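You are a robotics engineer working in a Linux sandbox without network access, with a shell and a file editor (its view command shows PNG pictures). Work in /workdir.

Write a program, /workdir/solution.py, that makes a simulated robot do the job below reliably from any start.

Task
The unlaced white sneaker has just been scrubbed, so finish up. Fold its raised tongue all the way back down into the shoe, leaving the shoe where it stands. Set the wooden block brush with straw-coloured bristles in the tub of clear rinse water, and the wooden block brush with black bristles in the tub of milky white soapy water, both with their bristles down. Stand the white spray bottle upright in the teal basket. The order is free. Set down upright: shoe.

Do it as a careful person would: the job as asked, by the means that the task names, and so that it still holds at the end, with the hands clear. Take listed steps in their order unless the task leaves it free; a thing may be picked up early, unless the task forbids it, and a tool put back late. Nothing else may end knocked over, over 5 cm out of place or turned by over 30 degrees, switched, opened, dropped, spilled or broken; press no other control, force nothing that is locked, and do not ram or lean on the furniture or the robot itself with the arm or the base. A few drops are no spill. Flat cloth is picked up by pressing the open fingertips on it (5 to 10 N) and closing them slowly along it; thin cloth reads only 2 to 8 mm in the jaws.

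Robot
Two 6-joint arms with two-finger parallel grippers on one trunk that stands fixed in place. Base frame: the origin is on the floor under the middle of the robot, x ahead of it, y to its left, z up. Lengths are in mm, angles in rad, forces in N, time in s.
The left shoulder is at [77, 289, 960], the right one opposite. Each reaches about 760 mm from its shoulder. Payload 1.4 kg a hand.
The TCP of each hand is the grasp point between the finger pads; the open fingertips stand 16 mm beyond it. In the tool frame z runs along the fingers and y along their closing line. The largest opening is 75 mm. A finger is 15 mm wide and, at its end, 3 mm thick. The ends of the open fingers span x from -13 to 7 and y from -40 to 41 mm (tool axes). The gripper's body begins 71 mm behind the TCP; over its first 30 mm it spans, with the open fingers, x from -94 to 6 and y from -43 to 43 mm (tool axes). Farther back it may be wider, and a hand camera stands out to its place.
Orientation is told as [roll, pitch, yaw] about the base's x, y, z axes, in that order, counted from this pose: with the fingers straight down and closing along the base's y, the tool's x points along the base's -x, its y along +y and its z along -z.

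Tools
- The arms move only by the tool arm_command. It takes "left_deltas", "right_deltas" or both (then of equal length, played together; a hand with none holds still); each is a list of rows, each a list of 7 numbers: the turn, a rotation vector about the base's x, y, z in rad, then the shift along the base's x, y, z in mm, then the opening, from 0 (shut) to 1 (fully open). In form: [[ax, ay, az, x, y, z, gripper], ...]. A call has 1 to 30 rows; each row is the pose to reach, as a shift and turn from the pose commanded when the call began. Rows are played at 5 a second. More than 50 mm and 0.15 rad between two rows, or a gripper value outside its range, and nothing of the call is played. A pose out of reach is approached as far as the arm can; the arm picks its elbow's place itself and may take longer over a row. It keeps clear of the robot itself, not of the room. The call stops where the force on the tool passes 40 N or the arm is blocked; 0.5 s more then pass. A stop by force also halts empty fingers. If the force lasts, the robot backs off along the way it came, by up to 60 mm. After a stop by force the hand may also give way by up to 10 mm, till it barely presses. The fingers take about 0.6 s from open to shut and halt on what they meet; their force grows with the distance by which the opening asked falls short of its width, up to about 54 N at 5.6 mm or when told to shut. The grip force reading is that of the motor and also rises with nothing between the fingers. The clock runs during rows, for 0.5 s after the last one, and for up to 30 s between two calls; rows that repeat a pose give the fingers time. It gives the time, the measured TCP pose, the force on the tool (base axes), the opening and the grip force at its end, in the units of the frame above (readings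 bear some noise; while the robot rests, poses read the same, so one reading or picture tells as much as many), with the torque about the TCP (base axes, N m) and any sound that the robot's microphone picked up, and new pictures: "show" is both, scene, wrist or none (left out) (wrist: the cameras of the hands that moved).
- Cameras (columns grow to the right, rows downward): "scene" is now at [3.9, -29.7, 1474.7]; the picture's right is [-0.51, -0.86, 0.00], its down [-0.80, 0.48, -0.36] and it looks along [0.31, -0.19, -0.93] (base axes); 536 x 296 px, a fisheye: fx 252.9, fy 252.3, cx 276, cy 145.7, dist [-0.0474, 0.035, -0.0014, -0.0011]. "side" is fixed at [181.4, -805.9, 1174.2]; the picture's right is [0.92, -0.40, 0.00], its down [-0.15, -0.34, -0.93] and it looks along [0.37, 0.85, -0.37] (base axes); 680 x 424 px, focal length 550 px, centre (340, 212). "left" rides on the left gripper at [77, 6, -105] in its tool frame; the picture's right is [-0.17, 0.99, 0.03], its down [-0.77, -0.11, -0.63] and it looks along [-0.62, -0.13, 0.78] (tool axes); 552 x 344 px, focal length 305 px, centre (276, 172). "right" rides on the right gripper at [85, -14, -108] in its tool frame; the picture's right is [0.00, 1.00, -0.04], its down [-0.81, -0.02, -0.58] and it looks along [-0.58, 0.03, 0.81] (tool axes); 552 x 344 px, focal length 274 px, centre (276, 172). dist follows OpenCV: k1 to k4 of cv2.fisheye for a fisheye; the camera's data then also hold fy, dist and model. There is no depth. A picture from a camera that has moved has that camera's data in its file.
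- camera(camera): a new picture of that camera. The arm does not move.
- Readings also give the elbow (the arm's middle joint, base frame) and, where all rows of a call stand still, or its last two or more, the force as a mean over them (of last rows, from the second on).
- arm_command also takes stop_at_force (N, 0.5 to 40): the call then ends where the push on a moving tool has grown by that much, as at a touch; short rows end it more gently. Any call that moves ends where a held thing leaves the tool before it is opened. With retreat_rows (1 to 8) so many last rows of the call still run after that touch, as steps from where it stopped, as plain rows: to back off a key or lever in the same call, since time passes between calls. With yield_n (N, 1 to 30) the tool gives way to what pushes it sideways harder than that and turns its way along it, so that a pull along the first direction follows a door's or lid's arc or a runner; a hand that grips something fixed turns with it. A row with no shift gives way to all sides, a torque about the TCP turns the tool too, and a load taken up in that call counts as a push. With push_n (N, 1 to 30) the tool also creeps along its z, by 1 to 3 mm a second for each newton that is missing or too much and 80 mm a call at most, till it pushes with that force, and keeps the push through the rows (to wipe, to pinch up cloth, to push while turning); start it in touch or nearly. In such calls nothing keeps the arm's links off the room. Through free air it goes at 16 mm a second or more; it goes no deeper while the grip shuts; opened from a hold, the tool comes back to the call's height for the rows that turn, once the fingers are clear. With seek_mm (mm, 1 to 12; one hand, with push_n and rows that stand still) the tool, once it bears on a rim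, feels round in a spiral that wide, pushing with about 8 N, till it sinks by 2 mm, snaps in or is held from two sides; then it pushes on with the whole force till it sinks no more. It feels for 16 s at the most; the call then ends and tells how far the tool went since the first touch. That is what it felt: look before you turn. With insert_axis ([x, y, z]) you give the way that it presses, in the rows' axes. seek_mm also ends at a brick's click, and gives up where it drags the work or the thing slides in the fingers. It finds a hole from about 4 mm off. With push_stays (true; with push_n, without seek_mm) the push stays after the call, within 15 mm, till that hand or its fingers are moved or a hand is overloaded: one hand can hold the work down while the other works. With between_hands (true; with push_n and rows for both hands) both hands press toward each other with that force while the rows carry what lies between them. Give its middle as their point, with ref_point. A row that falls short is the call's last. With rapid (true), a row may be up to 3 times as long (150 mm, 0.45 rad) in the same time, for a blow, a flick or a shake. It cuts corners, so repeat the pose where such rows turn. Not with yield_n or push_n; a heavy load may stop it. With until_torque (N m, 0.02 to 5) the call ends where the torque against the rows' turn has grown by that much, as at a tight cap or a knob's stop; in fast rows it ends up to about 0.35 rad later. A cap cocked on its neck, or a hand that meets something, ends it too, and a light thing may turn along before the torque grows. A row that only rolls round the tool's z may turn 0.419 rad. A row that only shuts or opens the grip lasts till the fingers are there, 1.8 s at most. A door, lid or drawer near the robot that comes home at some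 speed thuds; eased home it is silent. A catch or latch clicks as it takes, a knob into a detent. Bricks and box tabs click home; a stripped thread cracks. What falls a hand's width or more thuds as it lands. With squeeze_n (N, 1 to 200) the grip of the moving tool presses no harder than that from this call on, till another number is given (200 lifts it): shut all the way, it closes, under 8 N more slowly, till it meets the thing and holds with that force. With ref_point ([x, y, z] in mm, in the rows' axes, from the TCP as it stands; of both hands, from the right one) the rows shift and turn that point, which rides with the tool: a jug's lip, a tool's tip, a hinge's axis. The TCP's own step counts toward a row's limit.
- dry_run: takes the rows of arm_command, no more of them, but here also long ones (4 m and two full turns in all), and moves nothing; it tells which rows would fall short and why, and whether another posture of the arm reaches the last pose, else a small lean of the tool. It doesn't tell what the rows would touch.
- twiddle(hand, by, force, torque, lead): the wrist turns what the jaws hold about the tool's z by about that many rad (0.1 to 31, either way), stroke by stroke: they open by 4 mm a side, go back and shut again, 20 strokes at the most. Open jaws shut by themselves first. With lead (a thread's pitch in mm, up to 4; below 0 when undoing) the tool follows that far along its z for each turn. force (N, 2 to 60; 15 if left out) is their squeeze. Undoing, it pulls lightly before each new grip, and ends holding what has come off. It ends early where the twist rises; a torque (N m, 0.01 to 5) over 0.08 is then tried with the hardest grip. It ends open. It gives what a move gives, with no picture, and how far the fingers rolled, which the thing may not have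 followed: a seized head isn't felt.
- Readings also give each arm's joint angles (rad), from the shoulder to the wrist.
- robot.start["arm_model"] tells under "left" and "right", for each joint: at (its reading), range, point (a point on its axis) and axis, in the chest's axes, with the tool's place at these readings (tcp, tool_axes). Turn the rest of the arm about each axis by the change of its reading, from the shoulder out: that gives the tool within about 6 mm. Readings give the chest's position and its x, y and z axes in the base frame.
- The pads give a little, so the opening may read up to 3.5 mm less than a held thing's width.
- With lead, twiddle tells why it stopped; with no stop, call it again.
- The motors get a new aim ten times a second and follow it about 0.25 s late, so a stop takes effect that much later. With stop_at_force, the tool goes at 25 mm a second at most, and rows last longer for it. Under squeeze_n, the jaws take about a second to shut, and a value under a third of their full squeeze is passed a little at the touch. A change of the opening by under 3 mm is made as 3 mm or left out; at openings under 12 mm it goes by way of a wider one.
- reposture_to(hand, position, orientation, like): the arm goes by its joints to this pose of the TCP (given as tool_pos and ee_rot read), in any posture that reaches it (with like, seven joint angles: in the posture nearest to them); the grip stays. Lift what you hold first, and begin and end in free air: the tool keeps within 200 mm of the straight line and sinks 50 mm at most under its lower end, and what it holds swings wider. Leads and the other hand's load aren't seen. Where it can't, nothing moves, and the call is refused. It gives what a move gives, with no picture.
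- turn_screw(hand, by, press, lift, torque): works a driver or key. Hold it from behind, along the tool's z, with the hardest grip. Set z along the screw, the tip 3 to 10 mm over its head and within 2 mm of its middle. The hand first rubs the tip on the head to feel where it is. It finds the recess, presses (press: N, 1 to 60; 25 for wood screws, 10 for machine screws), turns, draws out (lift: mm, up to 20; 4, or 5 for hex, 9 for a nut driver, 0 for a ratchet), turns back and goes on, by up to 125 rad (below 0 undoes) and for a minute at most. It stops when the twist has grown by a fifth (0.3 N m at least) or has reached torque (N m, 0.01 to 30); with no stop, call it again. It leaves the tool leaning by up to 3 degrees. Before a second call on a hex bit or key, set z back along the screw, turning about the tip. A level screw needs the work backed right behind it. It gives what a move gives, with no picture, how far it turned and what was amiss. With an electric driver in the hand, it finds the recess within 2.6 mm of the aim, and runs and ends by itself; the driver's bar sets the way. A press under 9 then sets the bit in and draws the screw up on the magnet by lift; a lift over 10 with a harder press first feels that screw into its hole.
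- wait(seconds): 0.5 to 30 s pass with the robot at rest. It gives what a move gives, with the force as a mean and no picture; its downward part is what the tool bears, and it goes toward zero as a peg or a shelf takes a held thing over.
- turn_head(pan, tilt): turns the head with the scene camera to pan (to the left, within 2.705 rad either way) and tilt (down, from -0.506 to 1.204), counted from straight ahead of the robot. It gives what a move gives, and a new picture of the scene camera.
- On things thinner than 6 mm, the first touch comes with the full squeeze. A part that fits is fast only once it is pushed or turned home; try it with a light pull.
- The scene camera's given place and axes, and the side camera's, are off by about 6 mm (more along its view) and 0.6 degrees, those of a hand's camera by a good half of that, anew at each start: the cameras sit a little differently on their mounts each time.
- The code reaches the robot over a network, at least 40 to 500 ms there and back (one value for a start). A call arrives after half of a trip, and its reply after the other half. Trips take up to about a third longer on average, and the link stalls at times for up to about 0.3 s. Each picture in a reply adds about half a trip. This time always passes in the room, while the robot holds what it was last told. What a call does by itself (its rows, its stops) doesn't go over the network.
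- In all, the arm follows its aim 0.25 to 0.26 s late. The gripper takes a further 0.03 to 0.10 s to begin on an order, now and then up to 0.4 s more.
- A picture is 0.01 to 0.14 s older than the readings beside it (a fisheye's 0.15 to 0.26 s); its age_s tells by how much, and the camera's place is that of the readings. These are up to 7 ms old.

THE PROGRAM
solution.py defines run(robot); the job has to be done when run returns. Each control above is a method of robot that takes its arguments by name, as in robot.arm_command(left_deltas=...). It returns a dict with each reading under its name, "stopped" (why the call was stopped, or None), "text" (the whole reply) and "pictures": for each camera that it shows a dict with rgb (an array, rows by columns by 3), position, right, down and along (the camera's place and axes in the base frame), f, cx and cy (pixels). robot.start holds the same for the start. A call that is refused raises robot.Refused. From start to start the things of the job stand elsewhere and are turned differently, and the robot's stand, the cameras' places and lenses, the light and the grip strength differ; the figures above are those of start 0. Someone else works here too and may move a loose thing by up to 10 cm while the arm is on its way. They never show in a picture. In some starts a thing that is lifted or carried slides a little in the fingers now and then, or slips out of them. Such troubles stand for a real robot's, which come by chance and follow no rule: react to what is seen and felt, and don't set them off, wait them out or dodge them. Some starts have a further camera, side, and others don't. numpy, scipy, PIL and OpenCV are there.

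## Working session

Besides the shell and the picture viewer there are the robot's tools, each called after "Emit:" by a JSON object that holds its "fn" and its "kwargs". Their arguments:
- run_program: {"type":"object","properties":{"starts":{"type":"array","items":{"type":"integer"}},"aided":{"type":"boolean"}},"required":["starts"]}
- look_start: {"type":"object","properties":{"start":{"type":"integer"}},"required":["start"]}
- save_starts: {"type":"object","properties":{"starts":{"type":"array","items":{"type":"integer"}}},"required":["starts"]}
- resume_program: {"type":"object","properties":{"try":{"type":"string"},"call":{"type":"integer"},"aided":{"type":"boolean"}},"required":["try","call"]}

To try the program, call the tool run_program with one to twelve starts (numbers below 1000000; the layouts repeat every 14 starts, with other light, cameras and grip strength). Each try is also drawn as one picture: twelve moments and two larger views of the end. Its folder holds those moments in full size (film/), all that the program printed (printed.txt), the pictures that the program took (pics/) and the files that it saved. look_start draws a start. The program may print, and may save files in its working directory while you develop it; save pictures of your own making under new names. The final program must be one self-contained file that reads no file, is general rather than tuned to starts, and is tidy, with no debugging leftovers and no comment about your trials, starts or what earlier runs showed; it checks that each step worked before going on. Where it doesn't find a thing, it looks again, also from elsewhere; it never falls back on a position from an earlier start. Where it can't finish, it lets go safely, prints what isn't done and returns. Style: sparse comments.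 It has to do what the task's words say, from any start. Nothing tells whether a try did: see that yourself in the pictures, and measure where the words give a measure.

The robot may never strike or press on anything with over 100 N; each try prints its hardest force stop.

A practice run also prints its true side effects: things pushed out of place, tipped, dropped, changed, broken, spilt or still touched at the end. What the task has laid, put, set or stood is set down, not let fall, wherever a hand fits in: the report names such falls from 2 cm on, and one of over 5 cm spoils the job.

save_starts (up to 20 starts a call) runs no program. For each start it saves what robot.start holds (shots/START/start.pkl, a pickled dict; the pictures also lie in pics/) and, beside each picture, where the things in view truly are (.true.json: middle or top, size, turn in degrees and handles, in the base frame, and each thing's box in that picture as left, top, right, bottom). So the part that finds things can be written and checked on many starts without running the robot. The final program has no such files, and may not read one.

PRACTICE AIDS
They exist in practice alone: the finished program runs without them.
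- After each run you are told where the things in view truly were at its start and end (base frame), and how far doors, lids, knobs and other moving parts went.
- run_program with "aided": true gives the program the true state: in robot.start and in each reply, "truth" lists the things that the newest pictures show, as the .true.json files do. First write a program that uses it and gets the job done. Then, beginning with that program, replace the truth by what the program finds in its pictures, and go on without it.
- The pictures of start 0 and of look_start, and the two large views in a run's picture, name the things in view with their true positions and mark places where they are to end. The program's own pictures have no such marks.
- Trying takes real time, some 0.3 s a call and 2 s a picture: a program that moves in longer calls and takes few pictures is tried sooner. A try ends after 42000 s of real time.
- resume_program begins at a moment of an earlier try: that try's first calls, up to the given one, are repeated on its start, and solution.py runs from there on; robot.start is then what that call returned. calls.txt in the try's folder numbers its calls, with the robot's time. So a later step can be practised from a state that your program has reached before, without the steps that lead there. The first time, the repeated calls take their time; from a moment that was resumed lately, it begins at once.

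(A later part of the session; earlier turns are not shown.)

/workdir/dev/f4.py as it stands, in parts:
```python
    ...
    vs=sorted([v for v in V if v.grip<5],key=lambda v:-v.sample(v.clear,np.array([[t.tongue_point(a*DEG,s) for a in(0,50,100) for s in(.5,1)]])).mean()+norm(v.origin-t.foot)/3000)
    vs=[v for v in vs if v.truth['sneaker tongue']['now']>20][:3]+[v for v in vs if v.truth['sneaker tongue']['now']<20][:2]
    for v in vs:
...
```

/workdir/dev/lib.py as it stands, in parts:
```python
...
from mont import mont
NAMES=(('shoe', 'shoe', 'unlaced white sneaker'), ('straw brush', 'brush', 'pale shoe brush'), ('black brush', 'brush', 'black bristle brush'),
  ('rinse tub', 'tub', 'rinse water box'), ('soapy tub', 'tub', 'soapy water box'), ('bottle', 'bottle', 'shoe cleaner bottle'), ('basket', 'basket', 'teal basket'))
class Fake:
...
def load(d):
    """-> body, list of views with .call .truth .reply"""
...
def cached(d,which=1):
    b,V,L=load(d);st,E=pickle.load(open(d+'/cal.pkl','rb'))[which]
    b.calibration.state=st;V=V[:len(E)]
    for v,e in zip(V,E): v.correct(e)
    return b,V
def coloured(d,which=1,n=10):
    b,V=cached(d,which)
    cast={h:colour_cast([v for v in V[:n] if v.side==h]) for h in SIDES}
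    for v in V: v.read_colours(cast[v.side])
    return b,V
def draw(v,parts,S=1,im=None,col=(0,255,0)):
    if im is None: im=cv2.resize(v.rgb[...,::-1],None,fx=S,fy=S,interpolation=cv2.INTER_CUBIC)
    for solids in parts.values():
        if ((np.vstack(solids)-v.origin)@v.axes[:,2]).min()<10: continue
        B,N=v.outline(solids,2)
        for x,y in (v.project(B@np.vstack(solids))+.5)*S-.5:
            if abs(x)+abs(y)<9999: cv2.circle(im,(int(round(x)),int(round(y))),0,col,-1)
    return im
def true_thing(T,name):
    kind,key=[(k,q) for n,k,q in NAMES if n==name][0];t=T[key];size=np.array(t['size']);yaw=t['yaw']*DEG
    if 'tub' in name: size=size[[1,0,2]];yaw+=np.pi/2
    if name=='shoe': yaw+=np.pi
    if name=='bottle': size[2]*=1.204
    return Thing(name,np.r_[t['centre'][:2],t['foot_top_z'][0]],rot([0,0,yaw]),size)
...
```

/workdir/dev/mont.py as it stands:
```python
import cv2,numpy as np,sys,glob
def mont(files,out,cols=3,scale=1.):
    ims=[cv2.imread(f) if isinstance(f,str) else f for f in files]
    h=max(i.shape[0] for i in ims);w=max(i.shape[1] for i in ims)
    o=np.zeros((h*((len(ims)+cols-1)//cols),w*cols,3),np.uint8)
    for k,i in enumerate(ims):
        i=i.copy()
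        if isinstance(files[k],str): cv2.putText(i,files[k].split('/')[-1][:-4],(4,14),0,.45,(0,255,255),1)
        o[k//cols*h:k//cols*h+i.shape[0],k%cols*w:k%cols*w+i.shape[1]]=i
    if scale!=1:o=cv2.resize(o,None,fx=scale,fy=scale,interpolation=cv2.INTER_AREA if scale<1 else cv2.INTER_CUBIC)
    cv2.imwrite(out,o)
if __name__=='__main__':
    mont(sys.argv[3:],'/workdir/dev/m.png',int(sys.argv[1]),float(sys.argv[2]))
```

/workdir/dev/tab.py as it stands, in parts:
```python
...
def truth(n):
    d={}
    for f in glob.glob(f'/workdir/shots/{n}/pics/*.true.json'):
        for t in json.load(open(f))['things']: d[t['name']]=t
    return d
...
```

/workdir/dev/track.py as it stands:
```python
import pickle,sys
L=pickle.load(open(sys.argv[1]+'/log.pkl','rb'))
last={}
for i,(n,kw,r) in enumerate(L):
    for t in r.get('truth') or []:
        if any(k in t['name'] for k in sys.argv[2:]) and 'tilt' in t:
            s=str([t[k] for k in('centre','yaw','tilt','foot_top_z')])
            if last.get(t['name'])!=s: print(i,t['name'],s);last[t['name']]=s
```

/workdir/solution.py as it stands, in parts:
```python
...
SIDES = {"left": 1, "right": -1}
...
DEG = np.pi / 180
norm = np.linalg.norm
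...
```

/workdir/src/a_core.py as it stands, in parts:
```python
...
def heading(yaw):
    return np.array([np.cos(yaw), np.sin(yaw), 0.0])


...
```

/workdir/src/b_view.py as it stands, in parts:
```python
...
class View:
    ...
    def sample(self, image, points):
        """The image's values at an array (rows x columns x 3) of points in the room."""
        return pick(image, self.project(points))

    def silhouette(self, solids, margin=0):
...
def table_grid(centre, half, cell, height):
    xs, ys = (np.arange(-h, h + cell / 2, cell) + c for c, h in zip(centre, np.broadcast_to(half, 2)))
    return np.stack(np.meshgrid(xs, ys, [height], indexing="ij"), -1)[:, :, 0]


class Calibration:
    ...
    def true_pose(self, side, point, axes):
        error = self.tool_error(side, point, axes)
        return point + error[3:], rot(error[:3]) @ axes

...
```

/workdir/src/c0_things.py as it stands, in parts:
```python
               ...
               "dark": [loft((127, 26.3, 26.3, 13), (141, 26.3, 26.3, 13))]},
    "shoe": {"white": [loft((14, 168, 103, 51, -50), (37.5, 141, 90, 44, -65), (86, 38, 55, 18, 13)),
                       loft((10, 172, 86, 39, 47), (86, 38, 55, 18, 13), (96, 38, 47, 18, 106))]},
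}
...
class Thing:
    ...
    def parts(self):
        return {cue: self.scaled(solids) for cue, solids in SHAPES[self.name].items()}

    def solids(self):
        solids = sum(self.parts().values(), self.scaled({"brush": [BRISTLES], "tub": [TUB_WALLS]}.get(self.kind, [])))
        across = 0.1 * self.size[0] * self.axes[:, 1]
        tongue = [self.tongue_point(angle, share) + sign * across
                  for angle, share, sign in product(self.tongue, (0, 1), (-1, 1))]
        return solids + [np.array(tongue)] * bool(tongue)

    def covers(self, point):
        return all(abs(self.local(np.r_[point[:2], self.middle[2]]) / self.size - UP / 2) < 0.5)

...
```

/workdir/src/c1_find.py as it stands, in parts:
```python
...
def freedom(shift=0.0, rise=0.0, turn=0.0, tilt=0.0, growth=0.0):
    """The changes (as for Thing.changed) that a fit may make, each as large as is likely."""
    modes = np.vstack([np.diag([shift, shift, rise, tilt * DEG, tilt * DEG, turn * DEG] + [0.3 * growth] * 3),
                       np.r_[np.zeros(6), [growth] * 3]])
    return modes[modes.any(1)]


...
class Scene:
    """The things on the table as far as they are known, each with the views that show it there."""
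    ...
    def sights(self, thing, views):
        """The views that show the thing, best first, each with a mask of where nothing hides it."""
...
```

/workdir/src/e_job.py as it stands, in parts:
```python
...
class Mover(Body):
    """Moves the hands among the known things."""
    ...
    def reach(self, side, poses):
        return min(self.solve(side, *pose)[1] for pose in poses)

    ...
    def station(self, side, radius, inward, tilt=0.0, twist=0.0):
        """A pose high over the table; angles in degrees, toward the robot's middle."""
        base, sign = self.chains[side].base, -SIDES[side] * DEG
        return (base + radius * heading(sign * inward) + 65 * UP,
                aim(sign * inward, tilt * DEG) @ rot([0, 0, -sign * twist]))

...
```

```bash
cd /workdir && python3 - <<'EOF'
s=open('/workdir/src/c0_things.py').read()
s=s.replace("51, -50)","51, -47)").replace("44, -65)","44, -62)").replace("18, 13)","18, 16)").replace("39, 47)","39, 50)").replace("18, 106)","18, 109)")
open('/workdir/src/c0_things.py','w').write(s)
EOF
cat > dev/f8.py <<'EOF'
exec(open('/workdir/dev/lib.py').read())
ST=eval(sys.argv[1]);ims=[]
P=[]
for d in sorted(glob.glob('runs/00[567]*')):
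    L=pickle.load(open(d+'/log.pkl','rb'));T={}
    for n,kw,r in L[::-1]:
        for t in r.get('truth') or []: T[t['name']]=t
    P+=[true_thing(T,n) for n,_,_ in NAMES]
for d in('runs/006_start2','runs/007_start10'):
    b,V=cached(d,0);z=b.calibration.table;m=Mover.__new__(Mover);m.__dict__=b.__dict__
    print(z,[v.focal for v in V[4:6]],b.chains['left'].low,b.chains['left'].high)
    for h in(40,120):
        g=table_grid((510,0),(320,560),2,z+h);C=0
        for side in SIDES:
            v0=[v for v in V if v.side==side][0];p,a=v0.tool
            for st in ST:
                q,c=m.station(side,*st);v=copy(v0);v.origin=q+c@a.T@(v0.given_origin-p);v.axes=c@a.T@v0.given_axes
                r=v.origin-g;C=C+v.sample(v.clear,g)*(r[...,2]/norm(r,axis=-1)>.5)
                if h==40 and side=='left':print(round(m.reach(side,[(q,c)])),end=' ')
        im=cv2.applyColorMap((np.clip(C,0,8)*31).astype(np.uint8),cv2.COLORMAP_VIRIDIS)
        for t in P: cv2.circle(im,(int((t.foot[1]+560)/2),int((t.foot[0]-190)/2)),4,{'brush':(0,128,255),'bottle':(255,255,255)}.get(t.kind,(0,0,255)),-1)
        ims.append(im[::-1,::-1])
mont(ims,'dev/m.png',2)
EOF
python3 dev/f8.py "(210,-20,3,20),(230,25,3,-25),(290,50,4,-35),(340,15,8,-15),(420,28,14,-32),(410,-8,14,28),(330,-15,8,60),(370,5,12,85)"
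```

```text
778.1976604982842 [297.7, 304.9] [-2.  -0.5 -2.8 -1.8 -1.4 -2.1] [2.  3.1 0.2 1.3 1.4 2.1]
19 21 23 29 32 36 34 47 692.0025791211968 [296.8, 299.9] [-2.  -0.5 -2.8 -1.8 -1.4 -2.1] [2.  3.1 0.2 1.3 1.4 2.1]
12 13 14 17 17 21 24 36 
```

View /workdir/dev/m.png

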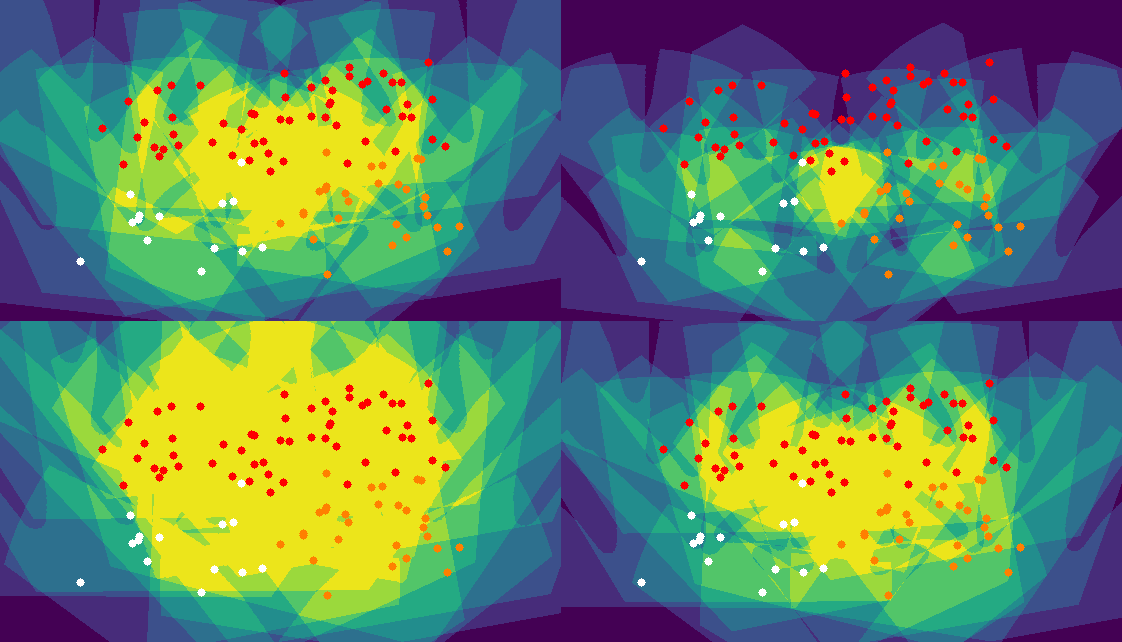

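```bash
cd /workdir && cat > dev/f9.py <<'EOF'
exec(open('/workdir/dev/lib.py').read())
cv2.setNumThreads(1)
A={};ims=[]
for d in sorted(glob.glob('runs/00[567]*')):
    b,V=coloured(d,1);S=Scene(b.calibration);c=b.calibration
    for n,_,_ in NAMES:
        t=true_thing(V[9].truth,n);t.foot[2]=S.table
        S.things[n]=fit(t,S.sights(t,V[:10]),freedom(8,1.5,6,0,.01),10)
    off={n:S.things[n].foot-true_thing(V[9].truth,n).foot for n,_,_ in NAMES}
    for v in V[10:]:
        for n,_,k in NAMES:
            t=true_thing(v.truth,n);S.things[n]=replace(S.things[n],foot=t.foot+off[n],axes=t.axes)
        S.things['shoe'].tongue=(v.truth['sneaker tongue']['now']*DEG,)
        p,a=c.true_pose(v.side,*v.tool)
        for n,tg in(('bottle','basket'),('straw brush','rinse tub'),('black brush','soapy tub')):
            t=S.things[n];dist=norm(t.middle-p);key=[k for m,_,k in NAMES if m==n][0]
            if v.truth[key]['tilt']>30 or dist>140: continue
            if v.grip<5:
                s=fit(t,S.sights(t,[v]),freedom(6,.5,3),9)
                w=max(fit(replace(t,foot=t.foot+r*heading(q)),S.sights(t,[v]),freedom(6,.5,3),9).score for r in(25,) for q in t.yaw+np.arange(4)*np.pi/2)
                A.setdefault((t.kind,'grasp' if dist<40 else 'hover'),[]).append((s.score,norm(s.foot-t.foot),w))
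            elif dist<50:
                y=a[:,1];modes=np.array([np.r_[5*a[:,0],np.zeros(6)],np.r_[5*a[:,2],np.zeros(6)],np.r_[1*y,np.zeros(6)],np.r_[np.cross(y,t.middle-p),y,0,0,0]*4*DEG])
                s=fit(t,[(v,v.clear)],modes,10)
                A.setdefault((t.kind,'held'),[]).append((s.score,norm((s.middle-t.middle)[:2]),s.lowest-t.lowest,s.tilt/DEG-v.truth[key]['tilt']))
                x=S.things[tg]
                if x.covers(t.middle):
                    u=copy(v);u.clear=v.clear&~v.silhouette(t.solids(),4)
                    z=fit(x,S.sights(x,[u]),freedom(6,.5,3),9);A.setdefault((x.kind,'over'),[]).append((z.score,norm(z.foot-x.foot)))
                    if d[-1] in '1257' and len(d)==15: ims.append(draw(v,z.parts(),1,draw(v,s.parts())))
np.set_printoptions(precision=2)
for k,a in A.items(): print(k,len(a),*np.percentile(a,[0,10,50,90,100],axis=0).T)
mont(ims,'dev/m.png',3)
EOF
python3 dev/f9.py
```

```text
('bottle', 'hover') 24 [0.44 0.45 0.58 0.62 0.63] [0.3  0.41 0.97 1.6  2.53] [0.07 0.07 0.1  0.23 0.31]
('bottle', 'grasp') 14 [0.3  0.36 0.46 0.6  0.65] [0.65 0.81 1.46 2.72 3.81] [0.08 0.12 0.19 0.34 0.41]
('bottle', 'held') 39 [0.1  0.26 0.39 0.58 0.7 ] [0.39 0.63 1.72 3.56 6.59] [-5.61 -5.06 -3.08  1.49  4.29] [-7.16 -2.39 -0.9   1.17  1.79]
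('basket', 'over') 26 [0.   0.   0.46 0.69 0.76] [0.   0.   1.1  5.78 8.62]
('brush', 'hover') 53 [0.4  0.59 0.7  0.83 0.86] [0.25 0.42 1.34 3.07 7.08] [0.25 0.36 0.46 0.62 0.69]
('brush', 'grasp') 27 [0.17 0.47 0.62 0.73 0.8 ] [1.8  2.13 3.27 7.61 9.1 ] [0.17 0.22 0.29 0.38 0.55]
('brush', 'held') 79 [0.09 0.17 0.4  0.68 0.78] [0.03 0.2  3.29 5.65 7.99] [-6.27 -5.01 -2.12  0.09  3.85] [-2.31 -1.59  0.19  1.52  5.37]
('tub', 'over') 52 [0.16 0.35 0.56 0.84 0.89] [0.43 0.93 2.4  4.57 6.78]
```

View /workdir/dev/m.png

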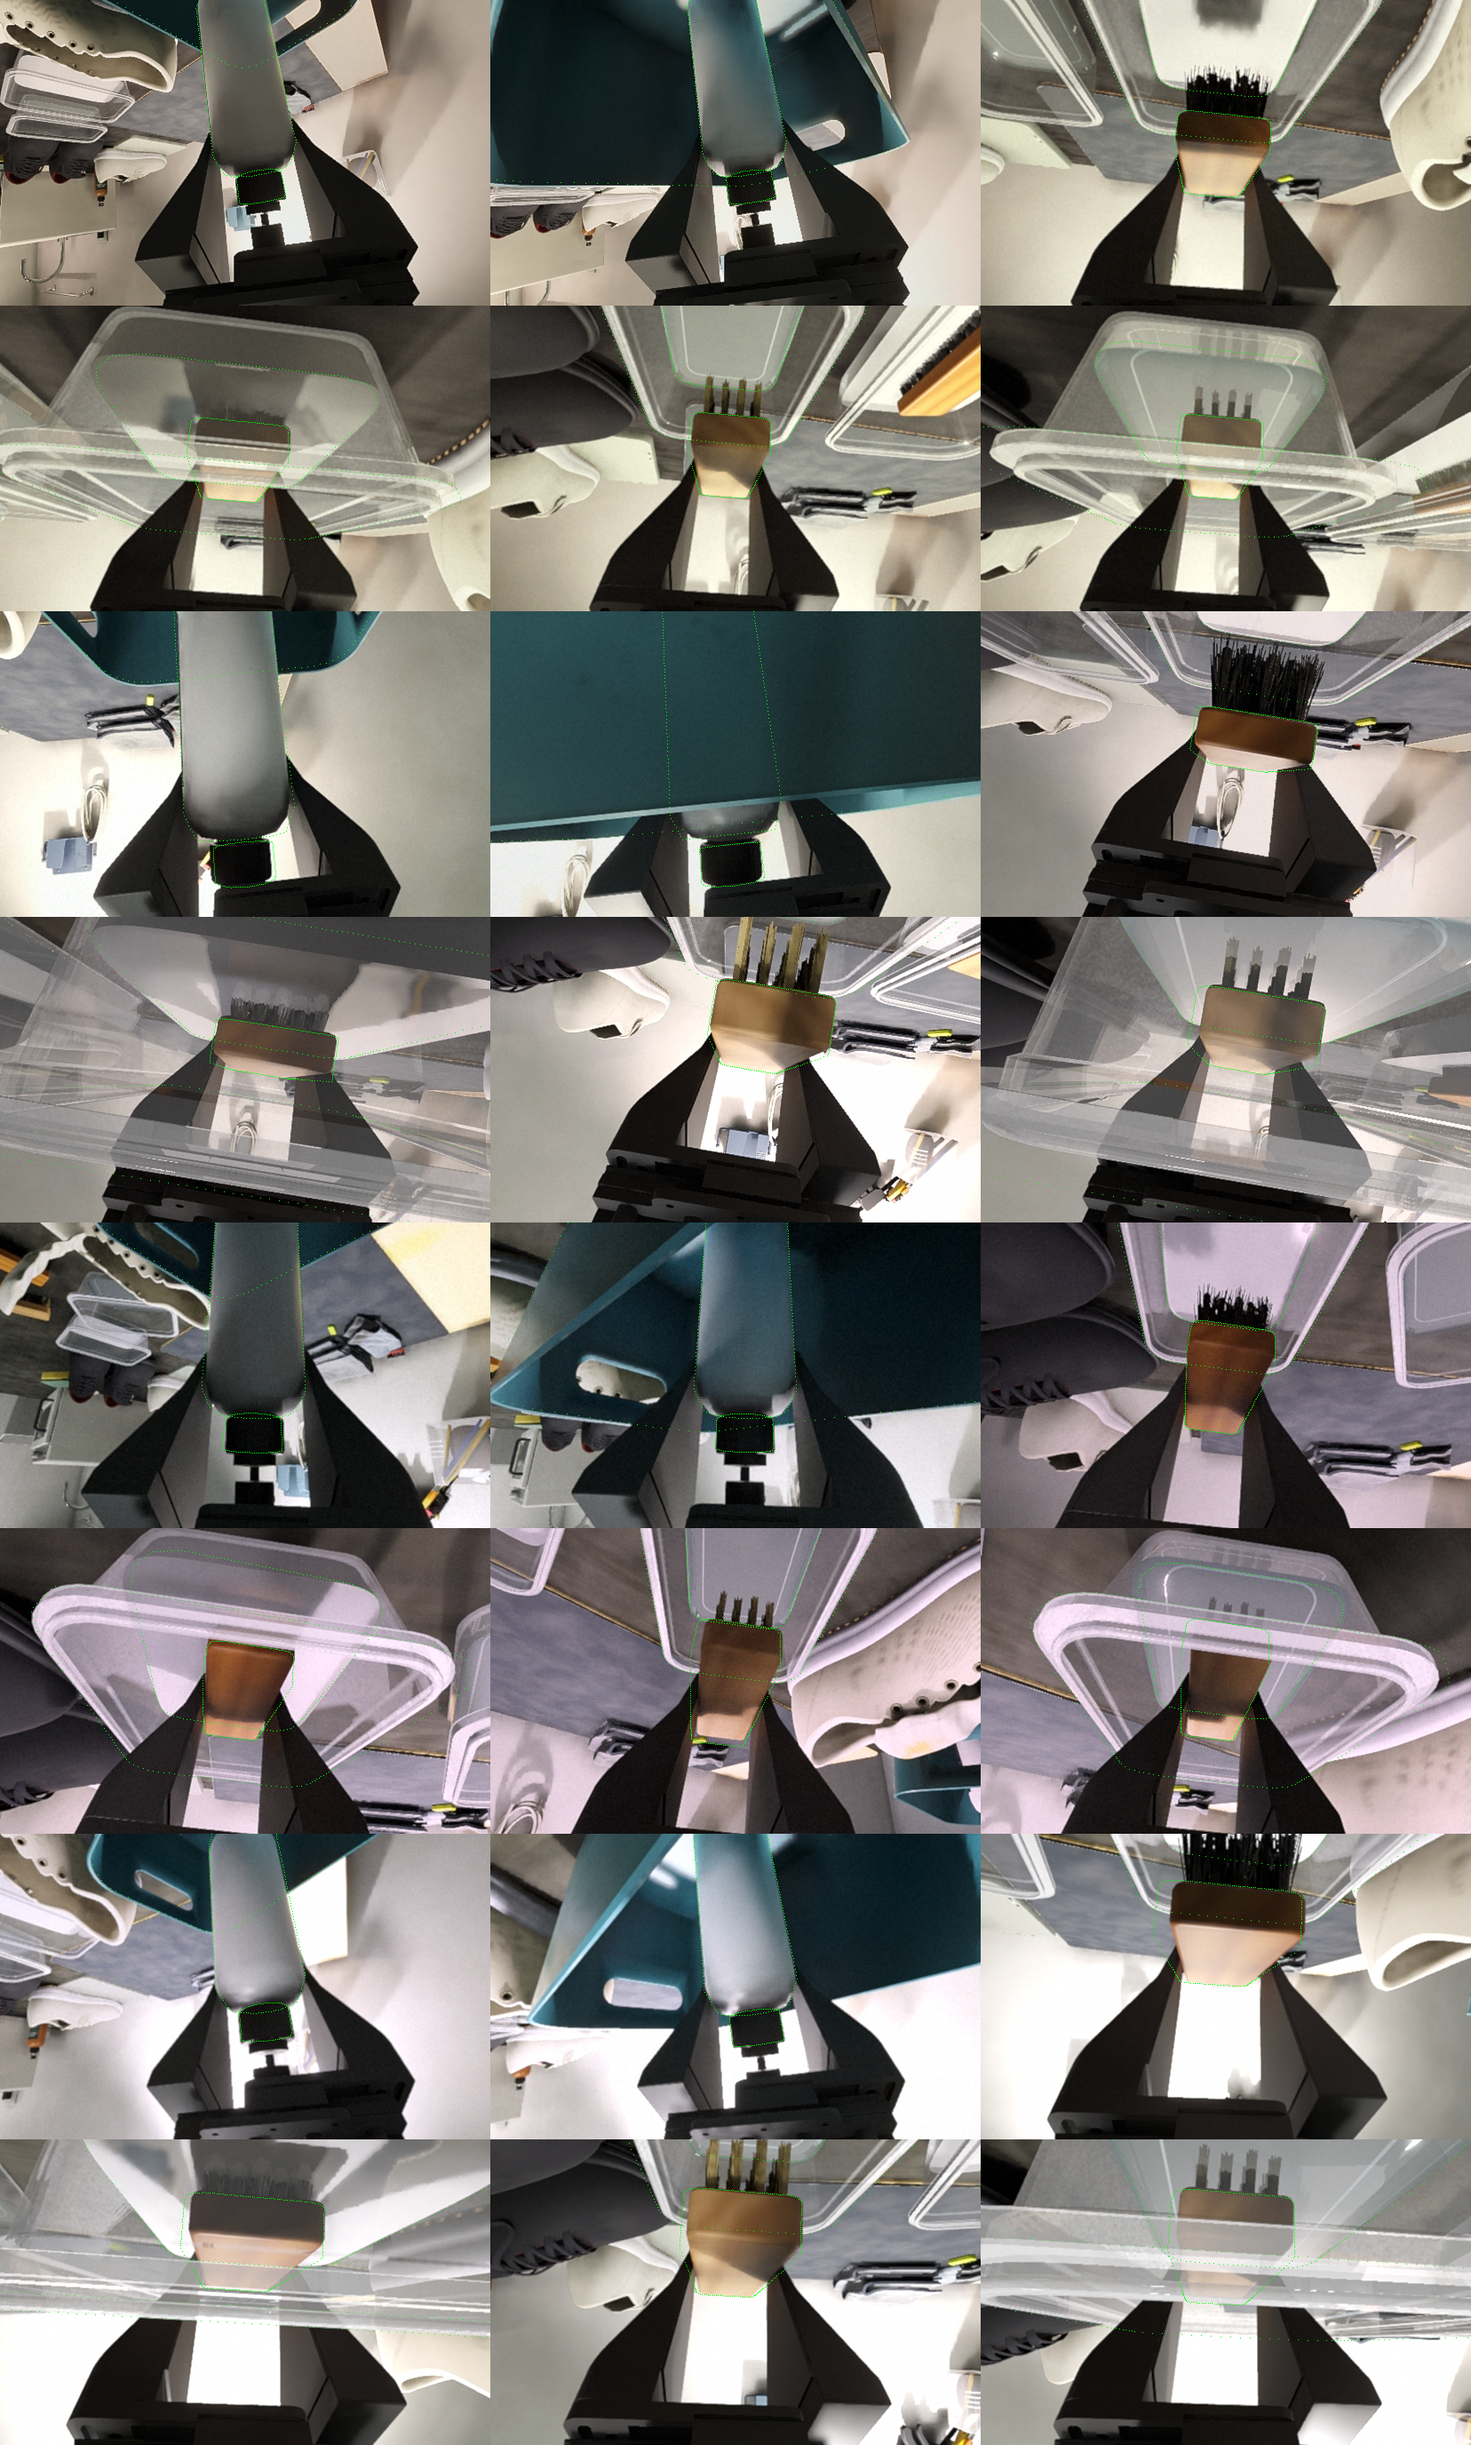

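```bash
cd /workdir && grep -h -B1 -A1 "robot's body" runs/00[567]*/dbg.txt | cut -c1-260 | head -8; echo; grep -h -B2 -A3 "left the tool" runs/00[567]*/dbg.txt | grep -v camera | grep -v head| cut -c1-200; python3 dev/track.py runs/007_start9 bottle | head -4;  python3 dev/track.py runs/006_start4 brush | tail -5; grep -h "grip " runs/007_start10/dbg.txt | tail -2; grep -B9 -m1 " w 0.0" runs/007_start10/dbg.txt | cut -c1-150
```

```text
   #78 r 9 d [ 14.9  -3.1 -66.7] at [291.1 -86.8 804. ] F [0.1 0.2 1.8] w 71.00 0.00
   #79 r 2 d [-1.6 -2.1  0. ] at [291.1 -86.8 804. ] F [-1.5  1.4  1.5] w 71.00 0.10 right hand out of reach, approached as far as the arm can: row 1 (row 1: the arm would meet the robot's body; short by 3.0 mm and 0.0 rad)
   #80 r 2 d [-1.6 -2.1  0. ] at [291.1 -86.8 804. ] F [0.2 0.3 1.4] w 71.00 0.10

  route right -0.51 21.49 102.41
   #111 r 12 d [156.5  81.4  43.6] at [540.3 -69.7 797.4] F [ 1.   0.1 -0.2] w 0.30 0.00 stopped in row 4 (right hand): the held thing left the tool; the commanded pose is now the measured one
TROUBLE the arm was stopped: stopped in row 4 (right hand): the held thing left the tool; the commanded pose is now the measured one
  route right 31.49 53.49 109.25
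--
   #37 l 3 d [0. 0. 0.] at [386.2 297.8 872.3] F [-2.3 -0.2 -0.5] w 50.50 22.40
   #38 l 6 d [ 0.3  0.  37.9] at [382.4 297.3 902.8] F [ 0.7  0.5 -0.3] w 38.50 0.00 stopped in row 6 (left hand): the held thing left the tool; the commanded pose is now the measured one
TROUBLE stopped in row 6 (left hand): the held thing left the tool; the commanded pose is now the measured one
  route left 0.00 0.00 138.76
0 shoe cleaner bottle [[387.0, 297.0, 838.0], -105.0, 0, [765.0, 910.0]]
37 shoe cleaner bottle [[388.0, 298.0, 838.0], -105.0, 0, [765.0, 911.0]]
38 shoe cleaner bottle [[371.0, 298.0, 838.0], -114.0, 0, [765.0, 911.0]]
39 shoe cleaner bottle [[371.0, 297.0, 838.0], -114.0, 0, [765.0, 911.0]]
92 pale shoe brush [[682.0, -135.0, 712.0], -156.0, 4, [692.0, 731.0]]
93 pale shoe brush [[681.0, -135.0, 709.0], -157.0, 0, [692.0, 725.0]]
108 black bristle brush [[527.0, -87.0, 703.0], -2.0, 0, [688.0, 718.0]]
109 black bristle brush [[524.0, -89.0, 731.0], -2.0, 1, [716.0, 747.0]]
111 black bristle brush [[499.0, -122.0, 704.0], -3.0, 85, [687.0, 721.0]]
grip pale brush 45.63 ('right', np.float64(-0.906), 0) 46.79 91.94 22.96
grip black brush 41.91 ('right', np.float64(-0.866), 20) 15.39 37.36 27.56
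   #103 camera right
grip black brush 41.91 ('right', np.float64(-0.866), 20) 15.39 37.36 27.56
  route right 5.13 27.13 89.99
   #104 r 18 d [-19.   33.  -68.3] at [447.8 -51.4 779.8] F [ 3.7  2.4 -0.9] w 57.80 0.00
   #105 camera right
   #106 r 9 d [  7.2 -14.8 -65.9] at [456.  -55.7 742.5] F [-2.   1.1  8.2] w 58.10 0.60
   #107 r 2 d [-0.3 -7.1  0. ] at [456.  -56.1 742.7] F [1.3 5.2 8. ] w 57.80 0.30
   #108 r 2 d [-0.2 -6.8  0. ] at [456.2 -57.3 743.4] F [ 1.   6.1 10.3] w 57.80 0.10
   #109 camera right
   #110 r 3 d [0. 0. 0.] at [453.3 -69.5 742.1] F [-2.5  0.   7.3] w 0.00 9.20
```

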